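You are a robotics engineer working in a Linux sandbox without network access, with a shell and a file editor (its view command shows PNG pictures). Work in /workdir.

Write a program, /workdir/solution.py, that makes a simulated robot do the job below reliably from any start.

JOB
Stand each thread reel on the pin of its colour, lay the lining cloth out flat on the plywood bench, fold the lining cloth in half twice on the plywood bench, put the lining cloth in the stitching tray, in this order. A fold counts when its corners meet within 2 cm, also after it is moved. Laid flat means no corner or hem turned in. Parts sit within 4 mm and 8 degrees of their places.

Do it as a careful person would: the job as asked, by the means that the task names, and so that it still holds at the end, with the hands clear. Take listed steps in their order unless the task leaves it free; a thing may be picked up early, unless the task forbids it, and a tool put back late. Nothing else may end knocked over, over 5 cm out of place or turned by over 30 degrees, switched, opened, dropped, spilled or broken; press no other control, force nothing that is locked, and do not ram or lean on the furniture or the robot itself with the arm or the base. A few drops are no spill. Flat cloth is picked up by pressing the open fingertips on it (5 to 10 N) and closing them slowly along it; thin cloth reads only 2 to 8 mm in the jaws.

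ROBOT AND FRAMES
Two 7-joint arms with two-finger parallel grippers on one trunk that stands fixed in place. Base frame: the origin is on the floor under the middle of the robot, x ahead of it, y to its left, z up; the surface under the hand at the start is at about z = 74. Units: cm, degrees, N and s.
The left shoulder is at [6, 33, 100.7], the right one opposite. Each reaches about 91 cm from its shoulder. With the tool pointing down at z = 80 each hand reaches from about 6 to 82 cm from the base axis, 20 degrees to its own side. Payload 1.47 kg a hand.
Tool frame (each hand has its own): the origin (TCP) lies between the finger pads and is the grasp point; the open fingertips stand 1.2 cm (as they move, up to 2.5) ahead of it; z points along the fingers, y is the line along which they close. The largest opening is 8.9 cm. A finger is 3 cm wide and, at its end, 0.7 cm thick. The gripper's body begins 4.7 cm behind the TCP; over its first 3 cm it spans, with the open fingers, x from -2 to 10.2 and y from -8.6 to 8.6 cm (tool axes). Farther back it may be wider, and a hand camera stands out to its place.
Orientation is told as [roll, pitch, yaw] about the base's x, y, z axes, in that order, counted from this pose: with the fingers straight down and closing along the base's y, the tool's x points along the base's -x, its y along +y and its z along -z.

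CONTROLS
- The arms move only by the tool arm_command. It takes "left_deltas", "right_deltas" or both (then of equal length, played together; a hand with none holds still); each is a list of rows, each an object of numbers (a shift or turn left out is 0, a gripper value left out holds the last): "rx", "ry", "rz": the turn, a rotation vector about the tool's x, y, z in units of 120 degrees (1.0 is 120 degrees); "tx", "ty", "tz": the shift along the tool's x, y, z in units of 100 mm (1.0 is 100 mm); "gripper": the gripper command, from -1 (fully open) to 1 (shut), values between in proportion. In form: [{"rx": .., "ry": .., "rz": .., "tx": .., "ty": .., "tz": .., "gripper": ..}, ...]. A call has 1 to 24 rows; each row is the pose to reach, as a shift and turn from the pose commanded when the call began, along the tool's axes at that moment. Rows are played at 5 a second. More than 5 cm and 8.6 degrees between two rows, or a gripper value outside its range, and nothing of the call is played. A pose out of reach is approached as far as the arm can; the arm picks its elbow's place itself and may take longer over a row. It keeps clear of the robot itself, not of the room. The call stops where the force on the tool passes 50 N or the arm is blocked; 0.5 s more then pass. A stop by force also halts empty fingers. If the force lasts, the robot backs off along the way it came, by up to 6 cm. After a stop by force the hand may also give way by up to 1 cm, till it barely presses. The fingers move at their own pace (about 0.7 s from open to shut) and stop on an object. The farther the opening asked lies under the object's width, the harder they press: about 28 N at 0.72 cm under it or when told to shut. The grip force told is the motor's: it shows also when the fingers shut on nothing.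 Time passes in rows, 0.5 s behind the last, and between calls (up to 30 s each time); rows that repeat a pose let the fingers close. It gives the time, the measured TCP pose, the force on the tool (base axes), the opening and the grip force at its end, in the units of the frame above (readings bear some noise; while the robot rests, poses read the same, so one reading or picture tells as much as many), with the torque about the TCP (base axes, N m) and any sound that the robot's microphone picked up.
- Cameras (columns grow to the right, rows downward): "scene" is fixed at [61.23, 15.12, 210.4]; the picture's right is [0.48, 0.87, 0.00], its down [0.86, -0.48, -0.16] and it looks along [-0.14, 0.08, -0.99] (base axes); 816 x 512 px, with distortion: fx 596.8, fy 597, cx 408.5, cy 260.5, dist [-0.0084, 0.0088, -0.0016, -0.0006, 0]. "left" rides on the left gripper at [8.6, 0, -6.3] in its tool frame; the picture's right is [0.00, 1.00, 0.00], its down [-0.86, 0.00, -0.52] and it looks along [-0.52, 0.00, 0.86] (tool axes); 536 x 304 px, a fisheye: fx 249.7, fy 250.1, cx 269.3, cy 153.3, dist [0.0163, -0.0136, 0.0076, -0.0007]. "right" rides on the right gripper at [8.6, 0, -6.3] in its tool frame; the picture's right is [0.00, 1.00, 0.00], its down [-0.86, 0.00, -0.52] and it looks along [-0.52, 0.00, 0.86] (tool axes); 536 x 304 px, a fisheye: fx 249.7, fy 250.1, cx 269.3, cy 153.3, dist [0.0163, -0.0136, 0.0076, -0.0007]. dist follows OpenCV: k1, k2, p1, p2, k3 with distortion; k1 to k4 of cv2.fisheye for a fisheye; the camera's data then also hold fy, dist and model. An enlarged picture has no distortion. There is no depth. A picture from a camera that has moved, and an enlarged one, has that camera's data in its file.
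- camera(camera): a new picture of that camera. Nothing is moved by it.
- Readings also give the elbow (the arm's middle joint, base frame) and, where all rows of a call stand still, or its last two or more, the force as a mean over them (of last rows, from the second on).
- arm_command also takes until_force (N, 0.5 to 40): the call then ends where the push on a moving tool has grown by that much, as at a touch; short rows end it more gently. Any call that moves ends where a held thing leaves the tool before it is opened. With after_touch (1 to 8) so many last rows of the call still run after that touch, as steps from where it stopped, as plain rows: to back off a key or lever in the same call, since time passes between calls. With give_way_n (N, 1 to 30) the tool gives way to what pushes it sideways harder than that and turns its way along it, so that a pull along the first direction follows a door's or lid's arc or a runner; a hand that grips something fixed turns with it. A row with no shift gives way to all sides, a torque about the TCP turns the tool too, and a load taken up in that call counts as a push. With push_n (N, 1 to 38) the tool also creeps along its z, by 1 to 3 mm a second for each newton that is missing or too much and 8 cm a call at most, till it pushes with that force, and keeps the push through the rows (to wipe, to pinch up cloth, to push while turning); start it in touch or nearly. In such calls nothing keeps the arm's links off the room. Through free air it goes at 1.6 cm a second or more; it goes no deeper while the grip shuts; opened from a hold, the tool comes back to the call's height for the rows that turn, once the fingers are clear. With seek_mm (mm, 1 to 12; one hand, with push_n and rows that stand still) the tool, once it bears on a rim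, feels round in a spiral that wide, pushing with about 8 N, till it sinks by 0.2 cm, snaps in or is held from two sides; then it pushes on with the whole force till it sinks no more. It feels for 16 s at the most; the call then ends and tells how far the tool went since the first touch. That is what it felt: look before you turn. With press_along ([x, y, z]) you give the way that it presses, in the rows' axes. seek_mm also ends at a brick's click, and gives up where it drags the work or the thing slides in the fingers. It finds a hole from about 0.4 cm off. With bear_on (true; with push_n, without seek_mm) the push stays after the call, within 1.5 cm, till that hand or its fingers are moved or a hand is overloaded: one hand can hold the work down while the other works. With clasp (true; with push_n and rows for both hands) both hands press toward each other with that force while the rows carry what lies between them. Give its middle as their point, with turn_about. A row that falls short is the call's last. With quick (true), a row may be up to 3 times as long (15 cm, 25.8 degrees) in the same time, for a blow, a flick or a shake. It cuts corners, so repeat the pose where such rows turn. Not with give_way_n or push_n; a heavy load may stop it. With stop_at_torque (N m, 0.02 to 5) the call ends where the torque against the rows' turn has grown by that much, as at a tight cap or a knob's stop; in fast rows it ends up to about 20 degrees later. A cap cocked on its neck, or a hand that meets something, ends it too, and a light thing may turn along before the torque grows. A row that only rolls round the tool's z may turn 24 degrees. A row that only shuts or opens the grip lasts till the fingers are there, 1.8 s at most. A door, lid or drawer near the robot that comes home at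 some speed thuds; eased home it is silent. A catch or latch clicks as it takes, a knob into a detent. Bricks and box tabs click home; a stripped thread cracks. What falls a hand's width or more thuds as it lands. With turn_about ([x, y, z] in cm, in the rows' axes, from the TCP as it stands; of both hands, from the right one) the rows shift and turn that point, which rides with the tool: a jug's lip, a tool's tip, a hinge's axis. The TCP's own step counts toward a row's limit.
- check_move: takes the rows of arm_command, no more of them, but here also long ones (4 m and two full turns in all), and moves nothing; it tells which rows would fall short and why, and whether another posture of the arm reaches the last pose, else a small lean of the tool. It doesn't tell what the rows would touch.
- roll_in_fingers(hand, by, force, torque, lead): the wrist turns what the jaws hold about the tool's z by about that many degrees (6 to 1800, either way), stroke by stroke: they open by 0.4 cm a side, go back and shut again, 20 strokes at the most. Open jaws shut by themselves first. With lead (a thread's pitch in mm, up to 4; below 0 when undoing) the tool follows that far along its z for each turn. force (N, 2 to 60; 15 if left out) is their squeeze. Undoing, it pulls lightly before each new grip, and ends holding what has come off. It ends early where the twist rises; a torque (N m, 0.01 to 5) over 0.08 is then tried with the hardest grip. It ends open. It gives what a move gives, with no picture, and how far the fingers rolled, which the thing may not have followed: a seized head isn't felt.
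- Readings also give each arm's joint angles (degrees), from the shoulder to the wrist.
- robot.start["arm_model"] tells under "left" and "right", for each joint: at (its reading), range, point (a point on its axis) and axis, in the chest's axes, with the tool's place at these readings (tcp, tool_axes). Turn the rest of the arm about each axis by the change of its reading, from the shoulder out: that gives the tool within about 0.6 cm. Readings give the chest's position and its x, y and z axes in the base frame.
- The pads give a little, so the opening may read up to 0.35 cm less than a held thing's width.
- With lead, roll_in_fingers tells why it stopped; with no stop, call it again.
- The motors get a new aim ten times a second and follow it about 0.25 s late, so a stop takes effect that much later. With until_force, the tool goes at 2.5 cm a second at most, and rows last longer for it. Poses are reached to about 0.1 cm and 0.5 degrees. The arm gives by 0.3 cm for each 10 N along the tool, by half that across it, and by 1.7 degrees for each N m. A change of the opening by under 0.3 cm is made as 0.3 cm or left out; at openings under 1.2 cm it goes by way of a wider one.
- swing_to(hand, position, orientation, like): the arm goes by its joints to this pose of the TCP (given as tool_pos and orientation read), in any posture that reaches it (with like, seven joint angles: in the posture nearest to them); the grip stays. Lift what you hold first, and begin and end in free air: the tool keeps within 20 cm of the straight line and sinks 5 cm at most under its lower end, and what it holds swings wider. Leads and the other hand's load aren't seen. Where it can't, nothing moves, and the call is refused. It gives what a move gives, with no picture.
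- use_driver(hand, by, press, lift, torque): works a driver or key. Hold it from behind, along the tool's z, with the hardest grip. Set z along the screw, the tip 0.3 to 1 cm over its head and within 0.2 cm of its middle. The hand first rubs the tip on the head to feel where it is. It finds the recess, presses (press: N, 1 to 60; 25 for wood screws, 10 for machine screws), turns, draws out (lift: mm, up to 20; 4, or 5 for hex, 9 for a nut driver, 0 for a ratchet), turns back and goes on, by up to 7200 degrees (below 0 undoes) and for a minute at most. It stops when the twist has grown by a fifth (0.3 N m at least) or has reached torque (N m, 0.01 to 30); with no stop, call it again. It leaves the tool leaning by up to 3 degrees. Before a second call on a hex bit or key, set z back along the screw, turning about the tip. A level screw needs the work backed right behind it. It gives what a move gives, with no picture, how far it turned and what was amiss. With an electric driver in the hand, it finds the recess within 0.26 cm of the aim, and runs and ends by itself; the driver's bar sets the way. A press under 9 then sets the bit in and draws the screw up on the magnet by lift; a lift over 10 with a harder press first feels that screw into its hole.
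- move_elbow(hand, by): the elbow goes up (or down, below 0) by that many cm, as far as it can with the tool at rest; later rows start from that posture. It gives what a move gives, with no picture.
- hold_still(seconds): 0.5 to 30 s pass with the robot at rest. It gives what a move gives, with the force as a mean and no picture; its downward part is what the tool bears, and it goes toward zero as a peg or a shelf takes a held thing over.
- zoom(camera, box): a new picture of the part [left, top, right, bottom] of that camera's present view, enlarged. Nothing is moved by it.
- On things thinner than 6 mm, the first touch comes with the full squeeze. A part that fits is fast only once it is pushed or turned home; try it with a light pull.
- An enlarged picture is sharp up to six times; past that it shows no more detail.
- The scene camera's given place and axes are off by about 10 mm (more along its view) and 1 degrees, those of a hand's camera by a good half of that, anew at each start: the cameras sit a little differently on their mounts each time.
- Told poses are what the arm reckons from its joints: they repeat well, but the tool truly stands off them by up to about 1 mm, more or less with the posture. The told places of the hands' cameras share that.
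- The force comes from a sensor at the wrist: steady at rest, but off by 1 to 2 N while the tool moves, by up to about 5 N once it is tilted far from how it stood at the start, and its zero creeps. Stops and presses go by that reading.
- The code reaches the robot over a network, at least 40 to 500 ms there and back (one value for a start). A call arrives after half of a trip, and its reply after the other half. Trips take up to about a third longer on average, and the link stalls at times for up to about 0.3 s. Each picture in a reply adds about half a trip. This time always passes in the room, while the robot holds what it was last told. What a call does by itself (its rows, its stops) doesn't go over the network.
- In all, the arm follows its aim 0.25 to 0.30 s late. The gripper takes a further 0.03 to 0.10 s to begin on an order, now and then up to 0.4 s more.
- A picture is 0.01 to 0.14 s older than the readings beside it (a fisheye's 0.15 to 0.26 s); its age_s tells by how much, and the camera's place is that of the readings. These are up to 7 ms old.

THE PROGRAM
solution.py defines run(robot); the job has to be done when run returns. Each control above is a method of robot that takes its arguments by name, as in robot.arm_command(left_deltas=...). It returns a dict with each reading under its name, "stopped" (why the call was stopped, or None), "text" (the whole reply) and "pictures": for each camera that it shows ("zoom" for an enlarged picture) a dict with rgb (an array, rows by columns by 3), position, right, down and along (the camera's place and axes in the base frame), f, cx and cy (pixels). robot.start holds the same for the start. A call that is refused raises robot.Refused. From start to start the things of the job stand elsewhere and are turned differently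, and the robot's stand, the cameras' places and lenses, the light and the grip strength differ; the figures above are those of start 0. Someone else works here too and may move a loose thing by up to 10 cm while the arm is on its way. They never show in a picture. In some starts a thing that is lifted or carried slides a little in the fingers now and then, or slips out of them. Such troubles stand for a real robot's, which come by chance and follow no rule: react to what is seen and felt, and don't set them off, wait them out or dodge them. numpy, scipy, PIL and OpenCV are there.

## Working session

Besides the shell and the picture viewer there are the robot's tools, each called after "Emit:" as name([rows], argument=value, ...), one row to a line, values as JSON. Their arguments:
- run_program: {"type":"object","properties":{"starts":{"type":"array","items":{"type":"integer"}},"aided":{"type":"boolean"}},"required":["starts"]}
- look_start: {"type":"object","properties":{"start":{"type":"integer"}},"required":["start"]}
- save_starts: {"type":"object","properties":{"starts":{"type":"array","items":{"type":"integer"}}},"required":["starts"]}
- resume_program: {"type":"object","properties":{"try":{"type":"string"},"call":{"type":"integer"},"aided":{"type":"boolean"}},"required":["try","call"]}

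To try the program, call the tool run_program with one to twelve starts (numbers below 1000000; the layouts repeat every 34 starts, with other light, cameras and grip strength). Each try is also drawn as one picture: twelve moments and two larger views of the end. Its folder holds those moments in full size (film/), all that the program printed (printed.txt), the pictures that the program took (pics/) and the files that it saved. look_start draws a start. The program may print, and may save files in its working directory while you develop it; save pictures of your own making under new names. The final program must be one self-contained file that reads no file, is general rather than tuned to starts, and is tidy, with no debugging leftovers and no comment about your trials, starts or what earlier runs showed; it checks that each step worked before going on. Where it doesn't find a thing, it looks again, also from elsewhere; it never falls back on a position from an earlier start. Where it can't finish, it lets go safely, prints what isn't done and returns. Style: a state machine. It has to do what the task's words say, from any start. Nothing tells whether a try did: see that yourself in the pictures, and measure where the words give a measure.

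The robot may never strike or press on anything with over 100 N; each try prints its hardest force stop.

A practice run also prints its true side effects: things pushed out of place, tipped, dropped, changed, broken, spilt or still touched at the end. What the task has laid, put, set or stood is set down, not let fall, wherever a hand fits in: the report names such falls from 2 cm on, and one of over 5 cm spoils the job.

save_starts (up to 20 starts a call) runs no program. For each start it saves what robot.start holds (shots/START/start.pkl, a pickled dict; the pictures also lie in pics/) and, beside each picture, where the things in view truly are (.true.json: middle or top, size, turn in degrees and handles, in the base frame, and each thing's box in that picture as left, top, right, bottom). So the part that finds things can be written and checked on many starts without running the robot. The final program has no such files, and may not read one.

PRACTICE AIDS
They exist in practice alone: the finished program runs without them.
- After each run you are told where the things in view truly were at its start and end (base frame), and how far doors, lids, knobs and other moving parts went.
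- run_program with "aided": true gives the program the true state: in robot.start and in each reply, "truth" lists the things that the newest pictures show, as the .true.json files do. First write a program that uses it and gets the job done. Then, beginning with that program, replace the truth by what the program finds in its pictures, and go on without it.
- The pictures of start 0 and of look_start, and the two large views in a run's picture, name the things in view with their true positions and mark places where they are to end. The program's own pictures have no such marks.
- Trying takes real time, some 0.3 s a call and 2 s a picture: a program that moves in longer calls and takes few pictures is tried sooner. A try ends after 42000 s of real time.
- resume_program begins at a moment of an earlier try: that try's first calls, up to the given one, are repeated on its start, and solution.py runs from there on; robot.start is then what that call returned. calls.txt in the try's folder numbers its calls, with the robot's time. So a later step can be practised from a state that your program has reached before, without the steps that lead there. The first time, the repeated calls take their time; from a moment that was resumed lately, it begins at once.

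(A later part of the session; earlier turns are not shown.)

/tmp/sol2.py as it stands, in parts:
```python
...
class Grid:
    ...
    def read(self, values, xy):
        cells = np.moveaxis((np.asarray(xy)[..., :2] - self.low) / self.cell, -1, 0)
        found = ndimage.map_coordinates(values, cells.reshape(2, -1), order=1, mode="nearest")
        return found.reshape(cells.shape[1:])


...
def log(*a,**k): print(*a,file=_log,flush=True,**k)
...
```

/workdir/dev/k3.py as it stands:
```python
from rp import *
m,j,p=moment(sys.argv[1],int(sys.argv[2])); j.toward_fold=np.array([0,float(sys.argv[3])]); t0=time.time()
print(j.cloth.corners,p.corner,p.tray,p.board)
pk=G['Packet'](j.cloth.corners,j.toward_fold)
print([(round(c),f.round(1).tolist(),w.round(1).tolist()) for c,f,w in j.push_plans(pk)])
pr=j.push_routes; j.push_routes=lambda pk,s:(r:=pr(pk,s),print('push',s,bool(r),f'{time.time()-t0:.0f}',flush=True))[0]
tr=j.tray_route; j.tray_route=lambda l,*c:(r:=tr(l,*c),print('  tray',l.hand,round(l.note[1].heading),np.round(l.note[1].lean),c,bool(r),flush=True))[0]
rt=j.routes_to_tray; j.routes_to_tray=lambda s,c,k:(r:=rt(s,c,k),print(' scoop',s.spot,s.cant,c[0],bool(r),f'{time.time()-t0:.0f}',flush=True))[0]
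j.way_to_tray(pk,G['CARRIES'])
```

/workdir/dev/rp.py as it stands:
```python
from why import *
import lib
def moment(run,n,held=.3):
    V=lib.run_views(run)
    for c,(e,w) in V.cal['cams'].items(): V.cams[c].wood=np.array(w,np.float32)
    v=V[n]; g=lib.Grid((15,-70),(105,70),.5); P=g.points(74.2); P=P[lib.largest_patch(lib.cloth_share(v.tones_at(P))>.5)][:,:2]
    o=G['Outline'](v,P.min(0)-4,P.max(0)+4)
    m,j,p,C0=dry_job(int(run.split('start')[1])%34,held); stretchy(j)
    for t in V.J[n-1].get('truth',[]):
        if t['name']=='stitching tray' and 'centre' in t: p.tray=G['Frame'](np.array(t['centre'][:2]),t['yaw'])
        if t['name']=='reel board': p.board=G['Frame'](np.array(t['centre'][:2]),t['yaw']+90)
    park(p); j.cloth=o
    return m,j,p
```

```bash
cd /workdir; cat src/a_head.py src/c_body.py
```

```text
import itertools
import math
from collections import Counter
from contextlib import suppress
from dataclasses import dataclass, replace
from functools import cached_property

import cv2
import numpy as np
from scipy import ndimage
from scipy.optimize import least_squares
from scipy.spatial.transform import Rotation

HANDS = ("left", "right")
SIDE = {"left": 1.0, "right": -1.0}
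OTHER = {"left": "right", "right": "left"}
UP = np.array([0.0, 0.0, 1.0])
MAX_OPENING = 8.9

# Sizes of the things of the job, in cm.
BENCH_Z, BENCH_DEPTH, BENCH_WIDTH = 74.0, 79.0, 116.5
STAND_FRONT = 15.5  # of the robot's own stand, which is as high as the bench
BOARD_HALF, BOARD_THICKNESS = (15.0, 4.0), 0.9
REEL_RADIUS, REEL_HEIGHT, BORE_RADIUS = 1.5, 5.6, 0.46
TRAY_HALF, TRAY_RIM_Z, TRAY_FLOOR_Z = (14.0, 19.0), 77.5, 74.5
TRAY_BAY, TRAY_BAY_HALF = (0.0, -3.5), (13.0, 14.5)
PIN_ROW, PIN_SPACING, PIN_TOP_Z = 14.7, 5.4, 79.5
DISC_RADIUS, DISC_Z = 2.2, 76.0
SEATED_TOP_Z = DISC_Z + REEL_HEIGHT
CLOTH_SIDES, CLOTH_THICKNESS = (37.1, 43.0), 0.2
COLOURS = ("pink", "black", "white", "blue", "yellow")


def unit(v):
    v = np.asarray(v, float)
    return v / np.maximum(np.linalg.norm(v, axis=-1, keepdims=True), 1e-9)


def length(v):
    return np.linalg.norm(np.asarray(v, float), axis=-1)


def wrap(angle):
    return (angle + 180.0) % 360.0 - 180.0


def bearing(v):
    return math.degrees(math.atan2(v[1], v[0]))


def way(angle):
    return np.array([math.cos(math.radians(angle)), math.sin(math.radians(angle))])


def across(v):
    return np.array([-v[1], v[0]])


def at(xy, z):
    """Points of the plan, put at a height."""
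    xy = np.asarray(xy, float)[..., :2]
    return np.concatenate([xy, np.broadcast_to(np.asarray(z, float)[..., None], xy.shape[:-1] + (1,))], -1)


def turning(vector):
    """The matrix of a rotation vector in degrees."""
    return cv2.Rodrigues(np.radians(np.asarray(vector, float)))[0]


def spokes(count):
    angles = np.arange(count) * 2 * np.pi / count
    return np.column_stack([np.cos(angles), np.sin(angles)])


# ---------------------------------------------------------------- motion

SWIVELS = (0.0, -25.0, 25.0)


class Setback(Exception):
    """A step has not gone as planned; the state machine looks again and decides anew."""


class NoWay(Setback):
    """An arm can't get where it should; it has touched nothing."""


def block(centre, half=(0.0, 0.0), top=300.0, bottom=0.0, yaw=0.0, rounding=0.0):
    """An upright obstacle: a box in the plan, grown by rounding."""
    return [centre[0], centre[1], *half, *way(yaw), rounding, bottom, top]


def gaps(points, blocks):
    """The distance of each point from the nearest block; below zero inside."""
    nearest = np.full(points.shape[:-1], np.inf)
    for x, y, half_x, half_y, c, s, rounding, bottom, top in blocks:
        dx, dy = points[..., 0] - x, points[..., 1] - y
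        a, b = np.abs(c * dx + s * dy) - half_x, np.abs(c * dy - s * dx) - half_y
        side = np.hypot(np.maximum(a, 0), np.maximum(b, 0)) + np.minimum(np.maximum(a, b), 0) - rounding
        over = np.maximum(points[..., 2] - top, bottom - points[..., 2])
        gap = np.hypot(np.maximum(side, 0), np.maximum(over, 0)) + np.minimum(np.maximum(side, over), 0)
        nearest = np.minimum(nearest, gap)
    return nearest


def apart(balls, other_balls):
    """The room to spare between the balls of the two arms, for each pair of postures."""
    (middles, radii), (others, other_radii) = balls, other_balls
    squares = (np.square(middles).sum(2)[:, :, None] + np.square(others).sum(2)[:, None]
               - 2 * middles @ others.transpose(0, 2, 1))
    return (np.sqrt(np.maximum(squares, 0)) - radii[:, None] - other_radii).min((1, 2)) - 2.0


def between(keys, counts):
    """The poses along key poses, so many to each leg."""
    return [a.blend(b, k / n) for a, b, n in zip(keys, keys[1:], counts) for k in range(1, n + 1)]


def steps_needed(a, b, shift, turn):
    turned = abs(b.heading - a.heading) + length(np.subtract(b.lean, a.lean))
    return max(1, math.ceil(max(length(b.pos - a.pos) / shift, turned / turn)))


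def leg_counts(options):
    """How many poses each leg needs to be checked at, whichever of the options is taken."""
    return np.max([[steps_needed(a, b, 4.0, 12.0) for a, b in zip(keys, keys[1:])]
                   for _, keys, *_ in options], 0).astype(int)


@dataclass
class Route:
    """Key poses for a hand, the postures along them, and the least room to spare in cm."""
    hand: str
    keys: list
    postures: np.ndarray
    room: float
    cost: float
    note: object = None

    @property
    def price(self):
        return self.cost + 40 * max(0.0, 1.0 - self.room)


def total_price(routes):
    return sum(route.price for route in routes)


class Body:
    """The two arms: their readings, and moves that keep clear of the blocks around them."""

    MARGINS = np.repeat([2.0, 0.7, 0.1], [len(ARM_BALLS), len(HAND_BALLS), 2 * len(FINGER_BALLS)])

    def __init__(self, robot):
        self.robot = robot
        self.readings = dict(robot.start)
        self.arm = {h: Arm(h, robot.start["chest position"]) for h in HANDS}

    def call(self, control, **arguments):
        reply = getattr(self.robot, control)(**arguments)
        self.readings.update(reply)
        return reply

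    @staticmethod
    def check(reply):
        if reply["stopped"]:
            raise Setback(reply["stopped"])

    def opening(self, hand):
        return self.readings[hand + "_width"]

    def force(self, hand):
        return np.array(self.readings[hand + "_ft_force"])

    def moment(self, hand):
        """The bench's upward force on a hand, times the way from under the TCP to where it bears, in N cm."""
        torque = 100 * np.array(self.readings[hand + "_wrist_torque"])
        return across(torque + np.cross((self.pose(hand).pos[2] - BENCH_Z) * UP, self.force(hand)))

    def joints(self, hand):
        return np.array(self.readings[hand + "_joint angles"], float)

    def pose(self, hand):
        """The measured pose; its heading is unwound as the wrist joint is."""
        turn = Rotation.from_euler("xyz", self.readings[hand + "_orientation"], degrees=True)
        pose = Pose.from_axes(self.readings[hand + "_tool_pos"], turn.as_matrix() * [-1.0, 1.0, -1.0])
        return self.arm[hand].unwound(pose, self.joints(hand)[6])

    # Planning.

    def room(self, hand, postures, opening, blocks, other=None):
        """For each posture, the room to spare among blocks and beside the other arm's postures.
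        A fully bent arm strays from its line, and must keep its fingers off the bench."""
        middles, radii = self.arm[hand].balls(postures.reshape(-1, 7), opening)
        spare = gaps(middles, blocks) - radii - self.MARGINS
        solid = len(ARM_BALLS) + len(HAND_BALLS)
        above = middles[:, :solid, 2] - BENCH_Z - (radii + self.MARGINS)[:solid]
        hand_and_upper_arm = ((middles[:, len(ARM_BALLS):], radii[len(ARM_BALLS):]), (middles[:, :UPPER_ARM], radii[:UPPER_ARM]))
        unbent = np.maximum((166.0 - postures[..., 3].ravel()) / 4.0, middles[:, solid:, 2].min(1) - BENCH_Z - 2.5)
        room = np.min([spare.min(1), above.min(1), apart(*hand_and_upper_arm) + 1.0, unbent], 0)
        if other is not None:
            room = np.minimum(room, apart((middles, radii), self.arm[OTHER[hand]].balls(other.reshape(-1, 7), opening)))
        return room.reshape(postures.shape[:-1])

    def routes(self, hand, options, opening, blocks, other=None, counts=None, onward=False):
        """The routes for those options that a hand can follow, from any posture or onward from its
        present one. An option is a cost, a list of key poses and perhaps a note."""
        arm = self.arm[hand]
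        if onward or not options:
            swivels, first = np.zeros(len(options)), np.tile(self.joints(hand), (len(options), 1))
        else:
            swivels, poses = np.repeat(SWIVELS, len(options)), [option[1][0] for option in options] * len(SWIVELS)
            first, reached = arm.solve(poses, swivels)
            reached &= [abs(arm.unwound(pose, roll).heading - pose.heading) < 1.0 for pose, roll in zip(poses, first[:, 6])]
            options = list(itertools.compress(options * len(SWIVELS), reached))
            swivels, first = swivels[reached], first[reached]
        if not options:
            return []
        counts = leg_counts(options) if counts is None else counts
        postures, kept = arm.follow(first, [between(option[1], counts) for option in options])
        if not kept.any():
            return []
        rooms = self.room(hand, postures[kept], opening, blocks, other).min(1)
        return [Route(hand, options[k][1], postures[k], room, options[k][0] + abs(swivels[k]) / 10, *options[k][2:])
                for k, room in zip(np.flatnonzero(kept), rooms)]

    def clear_route(self, hand, options, opening, blocks, **how):
        """The cheapest route with room to spare, or None."""
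        options = sorted(options, key=lambda option: option[0])
        for first in range(0, len(options), 40):
            routes = [r for r in self.routes(hand, options[first:first + 40], opening, blocks, **how) if r.room > 0]
            if routes:
                return min(routes, key=lambda route: route.price)
        return None

    def best_route(self, hand, options, opening, blocks):
        """The same beside the other arm as it stands; there has to be one."""
        route = self.clear_route(hand, options, opening, blocks, other=self.joints(OTHER[hand]))
        if route is None:
            raise NoWay(f"no clear route for the {hand} hand")
        return route

    def routes_together(self, options, opening, blocks, **how):
        """The cheapest routes that hands can follow in step, given options for each; none if there are none."""
        counts = leg_counts(itertools.chain(*options.values()))
        choices = []
        for hand in sorted(options, reverse=True):
            choices.append([route for route in self.routes(hand, options[hand], opening, blocks, counts=counts, **how)
                            if route.room > 0])
            if not choices[-1]:
                return []
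        balls = {id(route): self.arm[route.hand].balls(route.postures, opening) for route in itertools.chain(*choices)}
        for routes in sorted(itertools.product(*choices), key=total_price)[:400]:
            first = routes[0]
            if all(apart(balls[id(first)], balls[id(route)]).min() > 0 for route in routes[1:]):
                return list(routes)
        return []

    def swing_room(self, hand, starts, ends, blocks):
        """The room to spare along swings between postures."""
        shares = np.linspace(0.0, 1.0, 17)[:, None]
        postures = starts[:, None] * (1 - shares) + ends[:, None] * shares
        return self.room(hand, postures, self.opening(hand), blocks, self.joints(OTHER[hand]))

    # Moving.

    def swing(self, hand, posture, splits=3):
        """Goes to a posture by the joints, in parts if the tool would stray far from a straight line."""
        arm = self.arm[hand]
        postures = np.linspace(self.joints(hand), posture, 9)
        pos, axes = arm.tool(*arm.links(postures))
        strays = length(pos - np.linspace(pos[0], pos[-1], 9)).max() > 19 or pos[:, 2].min() < pos[::8, 2].min() - 4
        if not (strays and splits):
            orientation = Rotation.from_matrix(axes[-1] * [-1.0, 1.0, -1.0]).as_euler("xyz", degrees=True)
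            try:
                return self.check(self.call("swing_to", hand=hand, position=pos[-1].tolist(),
                                            orientation=orientation.tolist(), like=posture.tolist()))
            except self.robot.Refused as refusal:
                if not splits:
                    raise NoWay(str(refusal)) from refusal
        self.swing(hand, postures[4], splits - 1)
        return self.swing(hand, posture, splits - 1)

    def travel(self, route, blocks):
        """Swings a hand to the beginning of a route, by way of another posture if need be."""
        hand, arm = route.hand, self.arm[route.hand]
        start, end = self.joints(hand)[None], route.postures[:1]
        direct = self.swing_room(hand, start, end, blocks)[0]
        needed = min(direct[0] - 0.5, direct[-1] - 0.5, 0.0)
        if direct.min() < needed:
            here, there = self.pose(hand), route.keys[0]
            poses = [here.blend(there, t).shifted([ahead, aside, up]) for aside in (0.0, -12.0)
                     for ahead in (0.0, 10.0, -12.0) for up in (4.0, 10.0, -5.0, 18.0) for t in (0.5, 0.0, 1.0)]
            stops, reached = arm.solve(poses * len(SWIVELS), np.repeat(SWIVELS, len(poses)))
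            followed, kept = arm.follow(start.repeat(len(poses), 0), [between([here, pose], [8]) for pose in poses])
            halfway = (start + end) / 2 + list(itertools.product(*[(0.0, -28.0, 28.0) if k in (0, 1, 3) else (0.0,) for k in range(7)]))
            stops = np.vstack([stops, followed[:, -1], halfway])
            reached = np.concatenate([reached, kept, ((halfway > JOINT_LOW) & (halfway < JOINT_HIGH)).all(1)])
            room = np.minimum(self.swing_room(hand, start, stops, blocks), self.swing_room(hand, stops, end, blocks))
            room = np.where(reached, np.minimum(room.min(1), needed), -np.inf)
            if max(room.max(), direct.min()) < needed - 1.0:
                raise NoWay(f"no clear way for the {hand} arm")
            if room.max() > direct.min():
                self.swing(hand, stops[room.argmax()])
        self.swing(hand, end[0])

    def raise_elbow(self, hand):
        """Brings an elbow that has drifted aside back up; the tool stays where it is."""
        if abs(self.joints(hand)[2]) > 25.0:
            with suppress(self.robot.Refused):
                self.call("move_elbow", hand=hand, by=12.0)

    def withdraw(self, hand, height, blocks):
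        """Takes a hand up to a height, by the way that leaves most room."""
        here = self.pose(hand)
        ends = [here.at_height(max(height, here.pos[2])).shifted(by) for by in [(0.0, 0.0), *5.0 * spokes(8)]]
        starts = np.tile(self.joints(hand), (len(ends), 1))
        postures, kept = self.arm[hand].follow(starts, [between([here, end], [6]) for end in ends])
        room = self.room(hand, postures, self.opening(hand), blocks, self.joints(OTHER[hand]))
        self.attempt({hand: ends[np.argmax(np.minimum(room, 0.0).mean(1) + kept)]}, speed=12.0)

    def play(self, tracks, aims=None, **options):
        """Plays lists of (pose, opening), a list for each hand, and returns the last reply. Hands
        that press on something go on from the aims that they were last given."""
        count = len(next(iter(tracks.values())))
        aims = aims or {h: self.pose(h) for h in tracks}
        for first in range(0, count, 24):
            rows = {h + "_deltas": self.rows(t[first - 1][0] if first else aims[h], t[first:first + 24])
                    for h, t in tracks.items()}
            reply = self.call("arm_command", **rows, **options)
            if reply["stopped"]:
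                break
        return reply

    @staticmethod
    def rows(now, track):
        back = now.axes.T
        rows = []
        for pose, opening in track:
            shift = back @ (pose.pos - now.pos) / 10.0
            turn = Rotation.from_matrix(back @ pose.axes).as_rotvec(degrees=True) / 120.0
            row = dict(zip(("tx", "ty", "tz", "rx", "ry", "rz"), map(float, (*shift, *turn))))
            if opening is not None:
                row["gripper"] = float(np.clip(1.0 - 2.0 * opening / MAX_OPENING, -1.0, 1.0))
            rows.append(row)
        return rows

    def attempt(self, *legs, speed=22.0, **options):
        """Goes through legs and returns the last reply. A leg maps hands to poses and may hold
        "speed" (cm/s), "open" (hands to openings) and "wait" (seconds at its end)."""
        hands = [h for h in HANDS if any(h in leg or h in leg.get("open", {}) for leg in legs)]
        last = {h: self.pose(h) for h in hands}
        tracks = {h: [] for h in hands}
        for leg in legs:
            goal = {h: leg.get(h, last[h]) for h in hands}
            count = max(steps_needed(last[h], goal[h], leg.get("speed", speed) / 5.0, 7.5) for h in hands)
            for h in hands:
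                poses = between([last[h], goal[h]], [count]) + [goal[h]] * round(5 * leg.get("wait", 0))
                tracks[h] += [(pose, leg.get("open", {}).get(h)) for pose in poses]
            last = goal
        return self.play(tracks, **options)

    def move(self, *legs, **options):
        """The same for a move that must not be stopped."""
        self.check(self.attempt(*legs, **options))
```

```bash
cd /workdir/dev; cat > cz.py <<'E'
import sys,re,glob,numpy as np
np.set_printoptions(precision=1,suppress=True)
for d in sorted(sum([glob.glob(f'/workdir/runs/{r}_start*') for r in sys.argv[1:]],[])):
    try: L=open(d+'/log.txt').read().split('\n')
    except OSError: continue
    last='';o=[];T=0;prev=None;flag=0
    for l in L:
        if l.startswith('STATE'):
            st=l.split()[1]
            if st!='look_at_cloth': last=st
        m=re.match(r'  #\d+ \[(\S+)s',l)
        if m: T=float(m[1])
        if l.startswith('  LOOK'):
            m=re.search(r'#(\d+) area (\d+) sides \[(.*?)\] uneven (\S+) folds (\S+) stuck \d+ (.*)',l)
            if not m: continue
            t=eval(m[6])
            if not t: continue
            z=np.array(t[1])[:,2]-74.1
            if last=='pat_corners':
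                flag=z.max()>0.8
                if flag or prev.max()>.8: o.append(f'\n   t{T:.0f} #{pn}{prev} -> #{m[1]}{z}')
            elif flag and last in('fold_once','fold_again','pat_ends','put_in_tray'): o.append(f'{last[:6]}{z}')
            prev=z;pn=m[1]
    if o: print(d.split('/')[-1],*o)
E
python cz.py 104 110 112 | cut -c1-200; ls ../runs/112_start232 ; grep -n "^      C" ../runs/112_start232/log.txt | tail -1
```

```text
104_start1 
   t219 #73[0.  0.  0.8 0.7] -> #108[0.  0.  0.8 0.6] fold_o[0.1 0.  0.  0. ] fold_a[1.3 0.  0.  0.4] pat_en[0.9 0.  0.  0.2]
104_start15 
   t286 #107[1.1 0.2 0.3 0. ] -> #143[1.1 0.1 0.2 0. ] fold_o[0.9 0.  0.  0. ] 
   t578 #227[0.9 0.  0.7 0. ] -> #265[0.8 0.  0.5 0. ] fold_o[0.  0.  0.6 0.1]
104_start20 
   t337 #101[0.2 0.3 1.2 0. ] -> #140[0.4 0.2 0.8 0. ] fold_o[0.5 0.  0.  0. ] fold_a[1. 0. 0. 0.] 
   t844 #287[0.  0.5 0.6 0. ] -> #326[0.  0.8 0.2 0. ]
104_start26 
   t304 #98[1.2 0.6 0.5 0. ] -> #129[0.5 0.5 0.5 0. ] 
   t661 #221[0.  0.  0.4 1.9] -> #257[0.  0.  0.3 0.8] fold_o[0.  0.1 0.  0. ] fold_a[0.  0.1 0.  0. ] fold_a[0.  1.4 1.5 0. ] pat_en[0.  1.5 1.6 0. ]
104_start3 
   t737 #313[0.  0.1 0.9 1.4] -> #330[0.  0.  0.9 1.2] fold_o[0.  0.3 0.2 0. ]
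104_start5 
   t379 #137[0.5 0.  0.  1.1] -> #162[0.5 0.  0.  1.1] fold_o[0.7 0.  0.  0. ]
110_start0 
   t788 #274[0.  0.1 0.5 1.8] -> #312[0.  0.1 0.2 0.7]
110_start10 
   t767 #266[0.2 1.1 1.8 0. ] -> #305[0.2 0.8 1.1 0. ] 
   t927 #338[0.  0.9 0.9 0. ] -> #371[0.  0.6 0.8 0. ] fold_o[0.1 0.  0.  0. ] fold_a[0.1 0.  1.6 0.6] pat_en[0.1 0.  1.4 0.7] put_in[ 0.  -0.1  0.5  0.1]
110_start14 
   t840 #337[0.  0.  0.  1.5] -> #369[0.  0.  0.  1.3]
110_start23 
   t376 #164[1.1 0.1 0.  0. ] -> #193[1.1 0.1 0.  0. ] 
   t822 #350[0.6 0.6 1.  1.4] -> #379[0.2 0.  0.7 1.4] 
   t970 #410[0.1 0.  1.1 0. ] -> #446[0.1 0.  1.  0.2] fold_o[ 0.4  0.1  0.  -0.1]
110_start27 
   t274 #83[0.8 0.1 0.7 0.1] -> #121[0.5 0.1 0.4 0. ] 
   t707 #248[0.5 1.2 0.  0.8] -> #284[0.4 1.1 0.  0.8] fold_o[0.  0.  0.  1.1] fold_a[0.  0.4 0.6 0.7] pat_en[0.  1.5 0.5 0.9]
110_start29 
   t1061 #460[0.  0.5 0.8 0.9] -> #486[0.  0.5 0.7 0.9] fold_o[0.  0.5 0.  0. ] fold_a[0.1 0.  2.9 0. ] pat_en[0.  0.  2.1 0. ]
110_start4 
   t396 #153[1.1 0.  0.3 0.1] -> #187[0.  0.  0.2 0.1] 
   t932 #381[0.  0.  0.  1.2] -> #415[0.  0.  0.  0.8] fold_o[0.1 0.2 0.1 0. ] fold_a[0.1 0.3 0.2 0. ] pat_en[0.1 0.3 0.3 0. ]
110_start7 
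   t685 #292[1.4 1.6 0.3 0. ] -> #323[1.1 1.3 0.3 0. ] fold_o[1.  1.4 0.3 0.1] 
   t834 #365[1.  1.3 0.6 0. ] -> #392[0.9 1.  0.6 0. ] 
   t987 #425[0.8 1.1 0.9 0. ] -> #461[0.6 1.  0.7 0. ] fold_o[0.  0.  1.1 0. ] fold_a[1.6 0.  0.5 1. ] pat_en[1.3 0.  0.4 0.8] put_in[ 1.3 -0.4  0.2  0.9] put_in[ 2.6 -0.8 -0.4  1. ] put_in[ 1.1 -0.9 
112_start206 
   t580 #220[0.  1.7 0.  0. ] -> #258[0.  1.6 0.  0. ] 
   t736 #290[0.  1.7 0.  0. ] -> #328[0.  1.7 0.  0. ] 
   t896 #361[0.  1.7 0.  0. ] -> #398[0.  1.7 0.  0. ] 
   t1029 #418[0.  2.3 0.  0. ] -> #455[0.  1.3 0.  0. ] 
   t1194 #493[0.  1.4 0.  0. ] -> #529[0.  1.2 0.  0. ] fold_o[0. 0. 0. 0.] 
   t1473 #628[0.  0.  0.  1.4] -> #646[0.  0.  0.  1.4]
112_start207 
   t1012 #405[0.  1.4 0.  0. ] -> #446[0.1 1.  0.  0. ] fold_o[0.  1.3 0.6 0. ] fold_a[0.  0.  0.3 0. ] pat_en[0.  0.  0.2 0. ] put_in[0.6 0.7 0.8 0.6]
112_start216 
   t324 #116[0. 0. 0. 1.] -> #153[0.  0.  0.  0.9] fold_o[0. 0. 0. 0.] fold_a[ 0.7  0.8  0.  -0.1]
112_start219 
   t292 #95[1.  0.  0.8 0.4] -> #133[0.5 0.  0.5 0.1]
112_start226 
   t431 #161[0.  0.3 0.  1.1] -> #198[0.  0.3 0.  0.8] fold_o[0.  0.  0.8 1.3] fold_a[0.1 0.  1.1 0. ] pat_en[0. 0. 0. 0.] put_in[0.7 0.6 0.8 0.6]
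112_start232 
   t388 #141[0.  0.  0.4 1.9] -> #175[0.  0.  0.  1.3] fold_o[0. 0. 0. 0.] 
   t674 #261[0.9 0.3 0.  0. ] -> #293[0.8 0.2 0.  0. ] fold_o[0.  0.  0.1 0.1] fold_a[1.9 0.  0.  1.5] pat_en[1.7 0.  0.  1.4] put_in[2.2 0.6 0.7 2.3]
112_start235 
   t593 #210[0. 1. 0. 1.] -> #248[0.  0.7 0.  0.7] 
   t850 #301[0.8 0.  0.5 0. ] -> #339[0.5 0.  0.2 0. ] 
   t1111 #393[0.  1.2 0.  0.6] -> #431[0.  1.2 0.  0. ] fold_o[0.5 0.  0.  0.4] fold_a[0.5 0.  0.  0.1] pat_en[0.5 0.  0.  0.1] put_in[1.1 0.6 0.6 0.7]
calib.json
calls.txt
film
film.png
joints.jsonl
log.txt
pics
printed.txt
solution.py
733:      C 54.0,-27.7,76.2 53.6,-28.7,74.7 53.5,-28.7,74.8 54.2,-28.6,76.4 0.26 76.4
```

```bash
cd /workdir; ls -t exp | head -12; f=$(grep -l MOMENT exp/*.py | xargs ls -t | head -1); echo $f; cat $f; ls -t dev | head -30 | tr '\n' ' '; grep -l "resume\|MOMENT" dev/*.py dev/*.sh 2>/dev/null; ls runs | tail -50 | tr '\n' ' '; sed -n 104,109p runs/104_start15/calls.txt | cut -c1-150
```

```text
mix.py
k3.py
q.py
k2.py
k1.py
res.py
x12.py
queue.txt
u4.py
u3.py
dbg.py
u2.py
exp/res.py

MOMENTS={}
MOMENTS['104_start13:130']={'cams': {'scene': [[0.11531272136574047, 0.3029777806834392, 2.1168312623577807, -0.6950955114330245, 0.1415253406954123, 0.03397758259205337, 0.6987797083105729], [4.831715106964111, 0.14763593673706055, -0.2809023857116699]], 'left': [[-0.11508035321634154, -0.39242794904594247, -0.6391090006759629, 0.1049784059204247, -0.01940585894125763, 0.10307282538615338, 0.28200907836035166], [4.897063732147217, 0.12812089920043945, -0.2925248146057129]], 'right': [[0.04151547264583378, -0.18629816114315814, 0.47435368186508703, -0.24855076147159677, -0.12001739352066879, 0.38631043819413374, 0.17668268459253025], [4.8330912590026855, 0.1862506866455078, -0.33190250396728516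]]}, 'corner': [24.5, -52.5], 'tray': [56.02725407482501, -23.783608190788343, 275.90182515530927], 'board': [47.0, 44.0, 177.0], 't': 267.1}
class _Proxy:
    def __init__(s,r,start): s._r,s.start=r,start
    def __getattr__(s,k): return getattr(s._r,k)
def resumed(robot):
    st=dict(robot.start); st.update(robot.hold_still(seconds=.5)); pics={}
    for c in('left','right','scene'):
        r=robot.camera(camera=c); pics[c]=r['pictures'][c]
    st['pictures']=pics; st['truth']=r.get('truth',[])
    name=Q.get('m') or min(MOMENTS,key=lambda k:abs(MOMENTS[k]['t']+2-st['time_s'])); M=MOMENTS[name]; log('MOMENT',name,st['time_s'])
    global find_bench,_t0
    _t0=_time.time()
    fb=find_bench; find_bench=lambda v:np.array(M['corner'])
    j=Job(_Proxy(robot,st)); p=j.place; find_bench=fb
    for c,(e,w) in M['cams'].items(): p.cameras[c].error=np.array(e); p.cameras[c].wood=np.array(w,np.float32)
    p.doubt=0.; p.tray=Frame(np.array(M['tray'][:2]),M['tray'][2]); p.board=M['board'] and Frame(np.array(M['board'][:2]),M['board'][2])
    for t in truth(j.body,'stitching tray'):
        if 'centre' in t and length(np.array(t['centre'][:2])-p.tray.centre)>1.5: log('TRAY MOVED',t)
    for c,t in zip(COLOURS,truth(j.body,'thread reel')):
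        if t['centre'][2]>78.5: p.seated=set(COLOURS)
        else: p.standing[c]=np.array(t['centre'])+[0,0,2.8]
    _json.dump({k:v for k,v in M.items() if k!='t'},open('calib.json','w'))
    j.begin_cloth(); _cloth[0]=1
    return name,j
def CT(j): return np.array(cloth_truth(j.body)['own_corners'])
def run(robot):
    try: experiment(*resumed(robot))
    except _Watchdog: print('WATCHDOG')
    except Exception: log('CRASH',_tb.format_exc()); print(_tb.format_exc()[-600:])
cz.py sg.py ov.py k4.py pc2.py hc2.py lc.py dry12.py dry.py fb.py k3.py ff.py wc.py sides.py k2.py rp.py g34.py ov2.py k1.py seq.py crs2.py crs.py flats.py f2o.py edge2.py edge.py dry22.py dry21.py dry20.py ln.sh dev/mkres.py
dev/moment.py
dev/mz.py
dev/seq.py
096_start9 097_start9 098_start9 099_start9 100_start9 101_start9 102_start9 103_start9 104_start1 104_start11 104_start13 104_start15 104_start20 104_start25 104_start26 104_start3 104_start30 104_start32 104_start5 104_start8 105_start13 106_start13 107_start13 108_start13 109_start13 110_start0 110_start10 110_start14 110_start18 110_start2 110_start21 110_start23 110_start27 110_start29 110_start33 110_start4 110_start7 111_start33 112_start206 112_start207 112_start210 112_start211 112_start216 112_start218 112_start219 112_start220 112_start226 112_start232 112_start233 112_start235 104 208.9 s swing_to
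105 208.9 s camera
106 209.2 s zoom
107 212.6 s swing_to
108 213.6 s arm_command
109 216.2 s arm_command
```

```bash
cd /workdir; cat src/f_world.py
```

```text
# ---------------------------------------------------------------- the workplace

HAND_CAMERA, HAND_CAMERA_AIM = np.array([8.6, 0.0, -6.3]), unit([-0.42, 0.0, 0.91])
TRAVEL_Z, SHELF_Z = 91.0, 116.0


class Workplace:
    """What is known of the bench and the things on it, and the ways to look at them."""

    def __init__(self, body):
        self.body = body
        pictures = body.robot.start["pictures"]
        self.cameras = {name: Camera(name, pictures[name]) for name in ("scene", *HANDS)}
        self.first_views = [self.view(name, pictures[name]) for name in self.cameras]
        self.corner = find_bench(self.first_views)
        self.doubt = 2.0
        self.tray = self.board = None
        self.standing, self.seated, self.heap = {}, set(), []
        self.parkings = {}

    @property
    def bounds(self):
        return self.corner, self.corner + [BENCH_DEPTH, BENCH_WIDTH]

    def pin(self, colour):
        return self.tray.place(PINS[COLOURS.index(colour)])

    def seat(self, colour):
        """Where the top of a reel is on its pin."""
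        return at(self.pin(colour), SEATED_TOP_Z)

    def reel_tops(self, but=None):
        tops = {**self.standing, **{colour: self.seat(colour) for colour in self.seated}}
        return [top for colour, top in tops.items() if colour != but]

    def ground(self, xy):
        """The height of what a reel stands on at a place."""
        if (np.abs(self.tray.local(xy)) < TRAY_HALF).all():
            return DISC_Z if self.tray.local(xy)[1] > PIN_ROW - 3.4 else TRAY_FLOOR_Z
        on_board = self.board and (np.abs(self.board.local(xy)) < BOARD_HALF).all()
        return BENCH_Z + BOARD_THICKNESS if on_board else BENCH_Z

    def furniture(self):
        """The walls along the bench's left and far edges, the shelf on struts over its far right
        corner, the robot's own stand and all that is behind it."""
        (_, right), (far, left) = self.bounds
        return [block((50.0, left + 50.3), (200.0, 50.0), rounding=self.doubt),
                block((far + 50.0, 0.0), (50.0, 200.0), rounding=self.doubt),
                block((far, right), (28.5, 35.0), 130.0, 113.5, rounding=self.doubt),
                *[block((far, right + aside), (out, 1.0), 130.0, low, rounding=self.doubt)
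                  for aside in (3.2, 31.7) for out, low in ((8.0, 103.0), (15.0, 107.0), (22.0, 110.5))],
                block((0.0, 0.0), (STAND_FRONT, 48.0), BENCH_Z),
                block((-5.0, 0.0), rounding=3.0),
                block((-67.0, 0.0), (50.0, 200.0))]

    def blocks(self, but=None):
        """All that the hands must keep off, but for one reel."""
        blocks = self.furniture() + self.heap
        blocks += [block(top, top=top[2], rounding=REEL_RADIUS) for top in self.reel_tops(but)]
        blocks += [block(pin, top=PIN_TOP_Z, rounding=0.3) for pin in self.tray.place(PINS)] + self.board_blocks()
        x, y = np.subtract(TRAY_HALF, 0.5)
        for middle, half in (((x, 0), (0, y)), ((-x, 0), (0, y)), ((0, -y), (x, 0)), ((0, y), (x, 0))):
            blocks.append(block(self.tray.place(middle), half, TRAY_RIM_Z, yaw=self.tray.yaw, rounding=0.5))
        return blocks + [block(self.pin("white"), (x, 3.4), DISC_Z, yaw=self.tray.yaw)]

    def board_blocks(self):
        board = self.board
        return [block(board.centre, BOARD_HALF, BENCH_Z + BOARD_THICKNESS, yaw=board.yaw)] if board else []

    def bare(self, points, margin=0.5):
        """How far points of the bench are from its front edge, the board, and a margin round the tray."""
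        blocks = [block(self.tray.centre, TRAY_HALF, yaw=self.tray.yaw, rounding=margin), *self.board_blocks()]
        return np.minimum(gaps(at(points, BENCH_Z / 2), blocks), points[..., 0] - self.corner[0])

    def in_tray(self, points):
        return (np.abs(self.tray.local(points) - TRAY_BAY) < np.add(TRAY_BAY_HALF, 0.5)).all()

    def overall(self, height=86.0):
        """The furniture, and a layer over the whole bench that covers whatever may be on it."""
        return self.furniture() + [block(np.mean(self.bounds, 0), (BENCH_DEPTH / 2, BENCH_WIDTH / 2), height)]

    def go(self, route):
        self.body.travel(route, self.overall())

    def view(self, name, picture):
        body = self.body
        arms = [body.arm[h].balls(body.joints(h)[None], body.opening(h)) for h in HANDS]
        return View(self.cameras[name], picture, [ball for middles, radii in arms for ball in zip(middles[0], radii)])

    def look(self, name):
        return self.view(name, self.body.call("camera", camera=name)["pictures"][name])

    def look_closer(self, points):
        """An enlarged picture of the scene that covers some points."""
        whole = self.first_views[0]
        pixels = whole.pixels(points, anywhere=True).reshape(-1, 2)
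        low = np.clip(pixels.min(0), 0, whole.size - 60)
        box = [int(v) for v in (*low, *np.clip(pixels.max(0), low + 60, whole.size))]
        return self.view("scene", self.body.call("zoom", camera="scene", box=box)["pictures"]["zoom"])

    def nearer_hand(self, point):
        return min(HANDS, key=lambda hand: length(point[:2] - self.body.arm[hand].shoulder[:2]))

    def look_at(self, hand, target, turn=0.0, tilt=25.0, distance=28.0):
        """Points a hand's camera at a target, as nearly from the asked side as the arm can."""
        outward = self.body.arm[hand].outward(target)
        options = []
        for t, lean, far in itertools.product(range(-100, 101, 20), (0, 12, 25, 40, 55), (0, 5, 12)):
            pose = Pose.tilted(target, outward + t, lean)
            pose = pose.shifted(-pose.axes @ (HAND_CAMERA + (distance + far) * HAND_CAMERA_AIM))
            behind = max(0.0, self.corner[0] - pose.pos[0])
            options.append((abs(t - turn) + abs(lean - tilt) + 4 * far + 10 * behind, [pose]))
        self.go(self.body.best_route(hand, options, MAX_OPENING, self.overall()))
        return self.look(hand)

    def parking(self, hand):
        """A place on a hand's own side, out of the other's way and the scene camera's view."""
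        if (hand, self.doubt) not in self.parkings:
            arm, options = self.body.arm[hand], []
            for facing, reach, z in itertools.product(range(-20, 61, 10), (25, 30, 36), (95, 101)):
                pos = at(arm.shoulder[:2] + reach * way(SIDE[hand] * facing), z)
                options.append((2 * abs(reach - 30) - z / 3 - facing, [Pose.tilted(pos, SIDE[hand] * (facing - 15))]))
            lane = Grid(self.corner + [2.0, 20.0], self.corner + [50.0, 97.0], 1.5).points(BENCH_Z)

            def price(route):
                middles, radii = arm.balls(route.postures, PINCH_OPENING)
                view = View(self.cameras["scene"], self.first_views[0].picture, zip(middles[0], radii))
                return route.price + 3 * view.hidden(lane).sum()

            routes = self.body.routes(hand, options, MAX_OPENING, self.overall())
            self.parkings[hand, self.doubt] = min(routes, key=lambda route: (route.room < 0, price(route)))
        return self.parkings[hand, self.doubt]

    def park(self, hand):
        route = self.parking(hand)
        if length(self.body.pose(hand).pos - route.keys[0].pos) > 1.0:
            self.go(route)

    def loose_tops(self, view, reach=200.0):
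        """The reel tops over the bench in a view but for those at the pins, which a pin on a pale disc may feign."""
        low, high = np.clip(view.position[:2] + [[-reach], [reach]], *self.bounds)
        pins = self.tray.place(PINS)
        return [(top, colour) for top, colour in find_reel_tops(view, low - 1.0, high + 1.0)
                if length(pins - view.slid(top, DISC_Z)[:2]).min() > DISC_RADIUS
                and length(pins - view.slid(top, SEATED_TOP_Z)[:2]).min() > REEL_RADIUS]

    def calibrate(self, views):
        """Adjusts the cameras and the places of tray and reels till all their lines of sight meet."""
        tops = [(view, top, colour) for view in views for top, colour in self.loose_tops(view)]
        named = [(top, colour) for view, top, colour in tops if colour and length(top - view.position) < 70.0]
        reels = {colour: np.median([top for top, c in named if c == colour], 0) for _, colour in named}
        sightings = []
        for view in views:
            tray = find_tray(view, self.tray.centre - 30.0, self.tray.centre + 30.0)
            seen = {COLOURS.index(colour): disc for colour, disc in (find_discs(view, tray) if tray else {}).items()}
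            for k, guess in enumerate(reels.values(), len(PINS)):
                near = min((top for v, top, _ in tops if v is view), key=lambda t: length(t - guess), default=guess + 9)
                if length(near - guess) < (4.5 if view.camera.name == "scene" else 3.0):
                    seen[k] = near
            if seen:
                sightings.append((view, list(seen), view.pixels(list(seen.values()), anywhere=True)))
        doubts = np.concatenate([camera.doubt for camera in self.cameras.values()])

        def misses(unknowns, heights, height_doubt, tolerance):
            errors, tray, places = np.split(unknowns, [len(doubts), len(doubts) + 3])
            for camera, error in zip(self.cameras.values(), errors.reshape(3, -1)):
                camera.error = error
            self.tray, self.standing = Frame(tray[:2], tray[2]), dict(zip(reels, places.reshape(-1, 3)))
            marks = np.vstack([at(self.tray.place(PINS), DISC_Z), places.reshape(-1, 3)])
            off = np.vstack([view.pixels(marks[seen], anywhere=True) - pixels for view, seen, pixels in sightings]) / 0.5
            off /= np.sqrt(1 + length(off) / tolerance + (length(off) / (3 * tolerance)) ** 2)[:, None]
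            return np.concatenate([errors / doubts, (places[2::3] - heights) / height_doubt, off.ravel()])

        unknowns = np.concatenate([0 * doubts, self.tray.centre, [self.tray.yaw], *reels.values()])
        for height_doubt, tolerance in ((0.5, 20.0), (0.03, 3.0)):
            heights = np.array([self.ground(self.standing.get(c, reels[c])) + REEL_HEIGHT for c in reels])
            unknowns = least_squares(misses, unknowns, args=(heights, height_doubt, tolerance), max_nfev=10).x
            misses(unknowns, heights, height_doubt, tolerance)
            self.board = find_board([v for v in views if v.camera.name != "right"], *self.bounds, self.tray)
        self.corner, self.doubt = find_front(views[-1], find_bench(self.first_views + views[-1:])), 0.0

    def fit_tray(self, middles):
        """Moves the tray so that its pins are under the middles of their colours."""
        if middles:
            own = np.array([PINS[COLOURS.index(colour)] for colour in middles])
            seen = np.array(list(middles.values()))[:, :2]
            yaw = bearing((own[:, 0] - own[:, 0].mean()) @ seen) if len(middles) > 2 else self.tray.yaw
            self.tray = Frame(seen.mean(0) - Frame(np.zeros(2), yaw).place(own.mean(0)), yaw)

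    def note_tray(self, view):
        """Brings the tray's place up to date. Returns the free discs and the seated tops that show."""
        def marks(tray):
            tops = find_seated(view, tray)
            discs = {c: middle for c, middle in find_discs(view, tray).items() if c not in self.seated | set(tops)}
            return len(discs) + len(tops), tray, discs, tops

        found = marks(self.tray)
        if found[0] < 3:
            middle = self.pin("white")
            rough = find_tray(view, middle - 28.0, middle + 28.0, self.seated, self.tray.yaw + np.arange(-60, 61, 2))
            found = max(found, marks(rough or self.tray), key=lambda option: option[0])
        _, self.tray, discs, tops = found
        self.fit_tray({**discs, **tops})
        return discs, tops

    def note_board(self, view):
        board = self.board and find_board([view], *self.bounds, self.tray)
        if board and 1.5 < length(board.centre - self.board.centre) < 12.0:
            self.board = board

    def note_reels(self, view):
        """Brings the places of the standing reels in a hand's view up to date. Returns their colours."""
        seen = set()
        for top, colour in self.loose_tops(view, 26.0):
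            z = self.ground(top) + REEL_HEIGHT
            if gaps(at(top, BENCH_Z), self.heap) > 2.0 or top[2] < z + 0.7:
                top = view.slid(top, z)
            lost = set(COLOURS) - self.seated - set(self.standing)
            known = [c for c, old in self.standing.items() if length((top - old)[:2]) < 2.4]
            if known and colour not in lost:
                colour = known[0]
            elif len(lost) == 1 and not colour:
                colour, = lost
            if colour and colour not in self.seated | seen:
                self.standing = {c: old for c, old in self.standing.items() if c not in known} | {colour: top}
                seen.add(colour)
        return seen

    def note_heap(self, view):
        """Covers the cloth with blocks that grow higher toward its middle."""
        grid = Grid(*self.bounds, 0.5)
        inside = ndimage.distance_transform_edt(largest_patch(cloth_share(view.tones_at(grid.points(76.0))) > 0.5))
        cells = np.argwhere(inside[::7, ::7] > 1) * 7
        self.heap = [block(grid.place(cell), top=min(83.0, 77.5 + 0.6 * inside[tuple(cell)]), rounding=2.0)
                     for cell in cells]

    def cloth_outline(self):
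        """The cloth as the scene camera sees it, or a hand's where the shelf is in the way."""
        with suppress(NoWay):
            self.park("left")
        for hand in reversed(HANDS):
            self.park(hand)
        grid = Grid(self.bounds[0] - 4.0, self.bounds[1], 0.5)
        points = grid.points(BENCH_Z)
        scene = self.look("scene")
        self.note_tray(scene)
        self.note_board(scene)
        points = points[largest_patch(cloth_share(scene.tones_at(points)) > 0.5)]
        if not len(points):
            raise Setback("the lining cloth is not to be seen")
        around, middle = points[::5, None] + at(4.0 * spokes(8), 0.0), points.mean(0)
        z = self.ground(middle) + CLOTH_THICKNESS
        if self.in_tray(middle) and gaps(scene.slid(around, SHELF_Z), self.furniture()).min() < 0:
            bay = at(self.tray.place(TRAY_BAY), z)
            return Outline(self.look_at(self.nearer_hand(bay), bay, tilt=12.0, distance=38.0), bay - 26.0, bay + 26.0, z)
        return Outline(self.look_closer(around), points.min(0) - 4.0, points.max(0) + 4.0, z)
```

```bash
cd /workdir; cat dev/mkres.py; cat exp/q.py exp/k3.py | head -50; cat runs/104_start15/calib.json | cut -c1-100; sed -n 96,104p runs/104_start15/calls.txt; ls -la --time-style=full-iso runs/104_start13/log.txt runs/105_start13/ | head -14; tail -3 runs/111_start33/log.txt | cut -c1-120; grep "real" runs/111_start33/log.txt | tail -1 | cut -c1-80; for s in 206; do grep -o "^  #[0-9]* \[[0-9.]*s real [0-9]*" runs/112_start$s/log.txt | awk 'NR%50==0'; done
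```

```text
"""mkres.py run:call ... -> exp/res.py with the calibrations of those moments"""
import sys,json
M={}
for a in sys.argv[1:]:
    run,n=a.split(':'); D='/workdir/runs/'+run.replace('_','_start')
    J={j['n']:j for j in map(json.loads,open(D+'/joints.jsonl'))}
    t=[float(l.split()[1]) for l in open(D+'/calls.txt') if l.split()[0]==n][0]
    M[a]=dict(json.load(open(D+'/calib.json')),t=t-1)
open('/workdir/exp/res.py','w').write('\nMOMENTS='+repr(M)+'''
class _Proxy:
    def __init__(s,r,start): s._r,s.start=r,start
    def __getattr__(s,k): return getattr(s._r,k)
def resumed(robot):
    st=dict(robot.start); st.update(robot.hold_still(seconds=.5)); pics={}
    for c in('left','right','scene'):
        r=robot.camera(camera=c); pics[c]=r['pictures'][c]
    st['pictures']=pics; st['truth']=r.get('truth',[])
    name=min(MOMENTS,key=lambda k:abs(MOMENTS[k]['t']+2-st['time_s'])); M=MOMENTS[name]; log('MOMENT',name,st['time_s'])
    global find_bench,_t0
    _t0=_time.time()
    fb=find_bench; find_bench=lambda v:np.array(M['corner'])
    j=Job(_Proxy(robot,st)); p=j.place; find_bench=fb
    for c,(e,w) in M['cams'].items(): p.cameras[c].error=np.array(e); p.cameras[c].wood=np.array(w,np.float32)
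    p.doubt=0.; p.tray=Frame(np.array(M['tray'][:2]),M['tray'][2]); p.board=M['board'] and Frame(np.array(M['board'][:2]),M['board'][2])
    for t in truth(j.body,'stitching tray'):
        if 'centre' in t and length(np.array(t['centre'][:2])-p.tray.centre)>1.5: log('TRAY MOVED',t)
    for c,t in zip(COLOURS,truth(j.body,'thread reel')):
        if t['centre'][2]>78.5: p.seated=set(COLOURS)
        else: p.standing[c]=np.array(t['centre'])+[0,0,2.8]
    _json.dump({k:v for k,v in M.items() if k!='t'},open('calib.json','w'))
    j.begin_cloth(); _cloth[0]=1
    return name,j
def CT(j): return np.array(cloth_truth(j.body)['own_corners'])
def run(robot):
    try: experiment(*resumed(robot))
    except _Watchdog: print('WATCHDOG')
    except Exception: log('CRASH',_tb.format_exc()); print(_tb.format_exc()[-600:])
''')
Q=dict(n=20)

def run(robot):
    b=Body(robot); h='right'; o=2.4
    def P_(x,z,c,t=0.):
        p=Pose.tilted(np.zeros(3),90.,t).leaning(c*way(0.)); X,y,ahead=p.axes.T
        return p.to(np.array([x,-3.,z])+o/2*y*np.sign(y[0])-tip_ahead(o)*ahead)
    def tip():
        p=b.pose(h); X,y,ahead=p.axes.T; w=b.opening(h); return p.pos+tip_ahead(w)*ahead-w/2*y*np.sign(y[0])
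    r=b.routes(h,[(0,[P_(20.,90.,20.)])],o,[block((0.,0.),(15.5,48.),74.)])[0]; b.swing(h,r.postures[0]); b.move({'open':{h:o},'wait':.6})
    for c,z in[(30,73.0),(30,73.5),(25,73.2),(20,73.4),(20,72.8),(12,73.2),(12,72.4),(0,73.2)]:
        b.attempt({h:P_(20.5,z,c)},speed=12.); b.attempt({h:P_(19.,z,c)})
        rows=b.rows(b.pose(h),[(P_(x,z,c),None) for x in np.linspace(18.8,16.5,24)])
        t=robot.check_move(right_deltas=rows)['text']
        r=b.call('arm_command',right_deltas=rows); t1=tip()
        print(c,z,'reached',t1.round(2),b.opening(h),b.force(h),(r['stopped'] or '')[:50],'|',t[:230].replace('\n',' '))
    b.attempt({h:P_(20.5,z,c)}); b.attempt({h:P_(20.5,90.,c)})
{"cams": {"scene": [[-0.09611534893310834, 0.04233716605720228, -1.878669910152783, 0.63545680596570
96 194.7 s arm_command
97 197.3 s arm_command
98 198.5 s arm_command
99 199.3 s arm_command
100 202.1 s arm_command
101 203.5 s arm_command
102 205.6 s swing_to
103 207.2 s swing_to
104 208.9 s swing_to
-rw-r--r-- 1 agent agent 64325 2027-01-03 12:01:45.931640571 +0000 runs/104_start13/log.txt

runs/105_start13/:
total 2416
drwxr-xr-x   4 agent agent    4096 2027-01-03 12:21:19.855690085 +0000 .
drwxr-xr-x 339 agent agent   12288 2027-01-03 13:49:19.615912776 +0000 ..
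-rw-r--r--   1 agent agent     805 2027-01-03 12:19:50.463581208 +0000 calib.json
-rw-r--r--   1 agent agent    3302 1970-01-01 00:00:00.000000000 +0000 calls.txt
drwxr-xr-x   2 agent agent    4096 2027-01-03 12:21:19.847690084 +0000 film
-rw-r--r--   1 agent agent 1575982 1970-01-01 00:00:00.000000000 +0000 film.png
-rw-r--r--   1 agent agent   65613 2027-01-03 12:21:03.691689403 +0000 joints.jsonl
-rw-r--r--   1 agent agent    3734 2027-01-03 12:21:03.959689414 +0000 log.txt
drwxr-xr-x   2 agent agent    4096 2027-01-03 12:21:03.680122027 +0000 pics
-rw-r--r--   1 agent agent       0 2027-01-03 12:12:23.826526859 +0000 printed.txt
  #67 [135.8s real 229
  #123 [262.1s real 508
  #177 [391.3s real 772
  #233 [526.0s real 1127
  #287 [648.3s real 1356
  #341 [772.7s real 1585
  #395 [892.5s real 1758
  #449 [1016.9s real 1982
  #505 [1141.3s real 2214
  #559 [1281.1s real 2533
  #615 [1416.2s real 2859tail: cannot open 'runs/111_start33/log.txt' for reading: No such file or directory
grep: runs/111_start33/log.txt: No such file or directory
```

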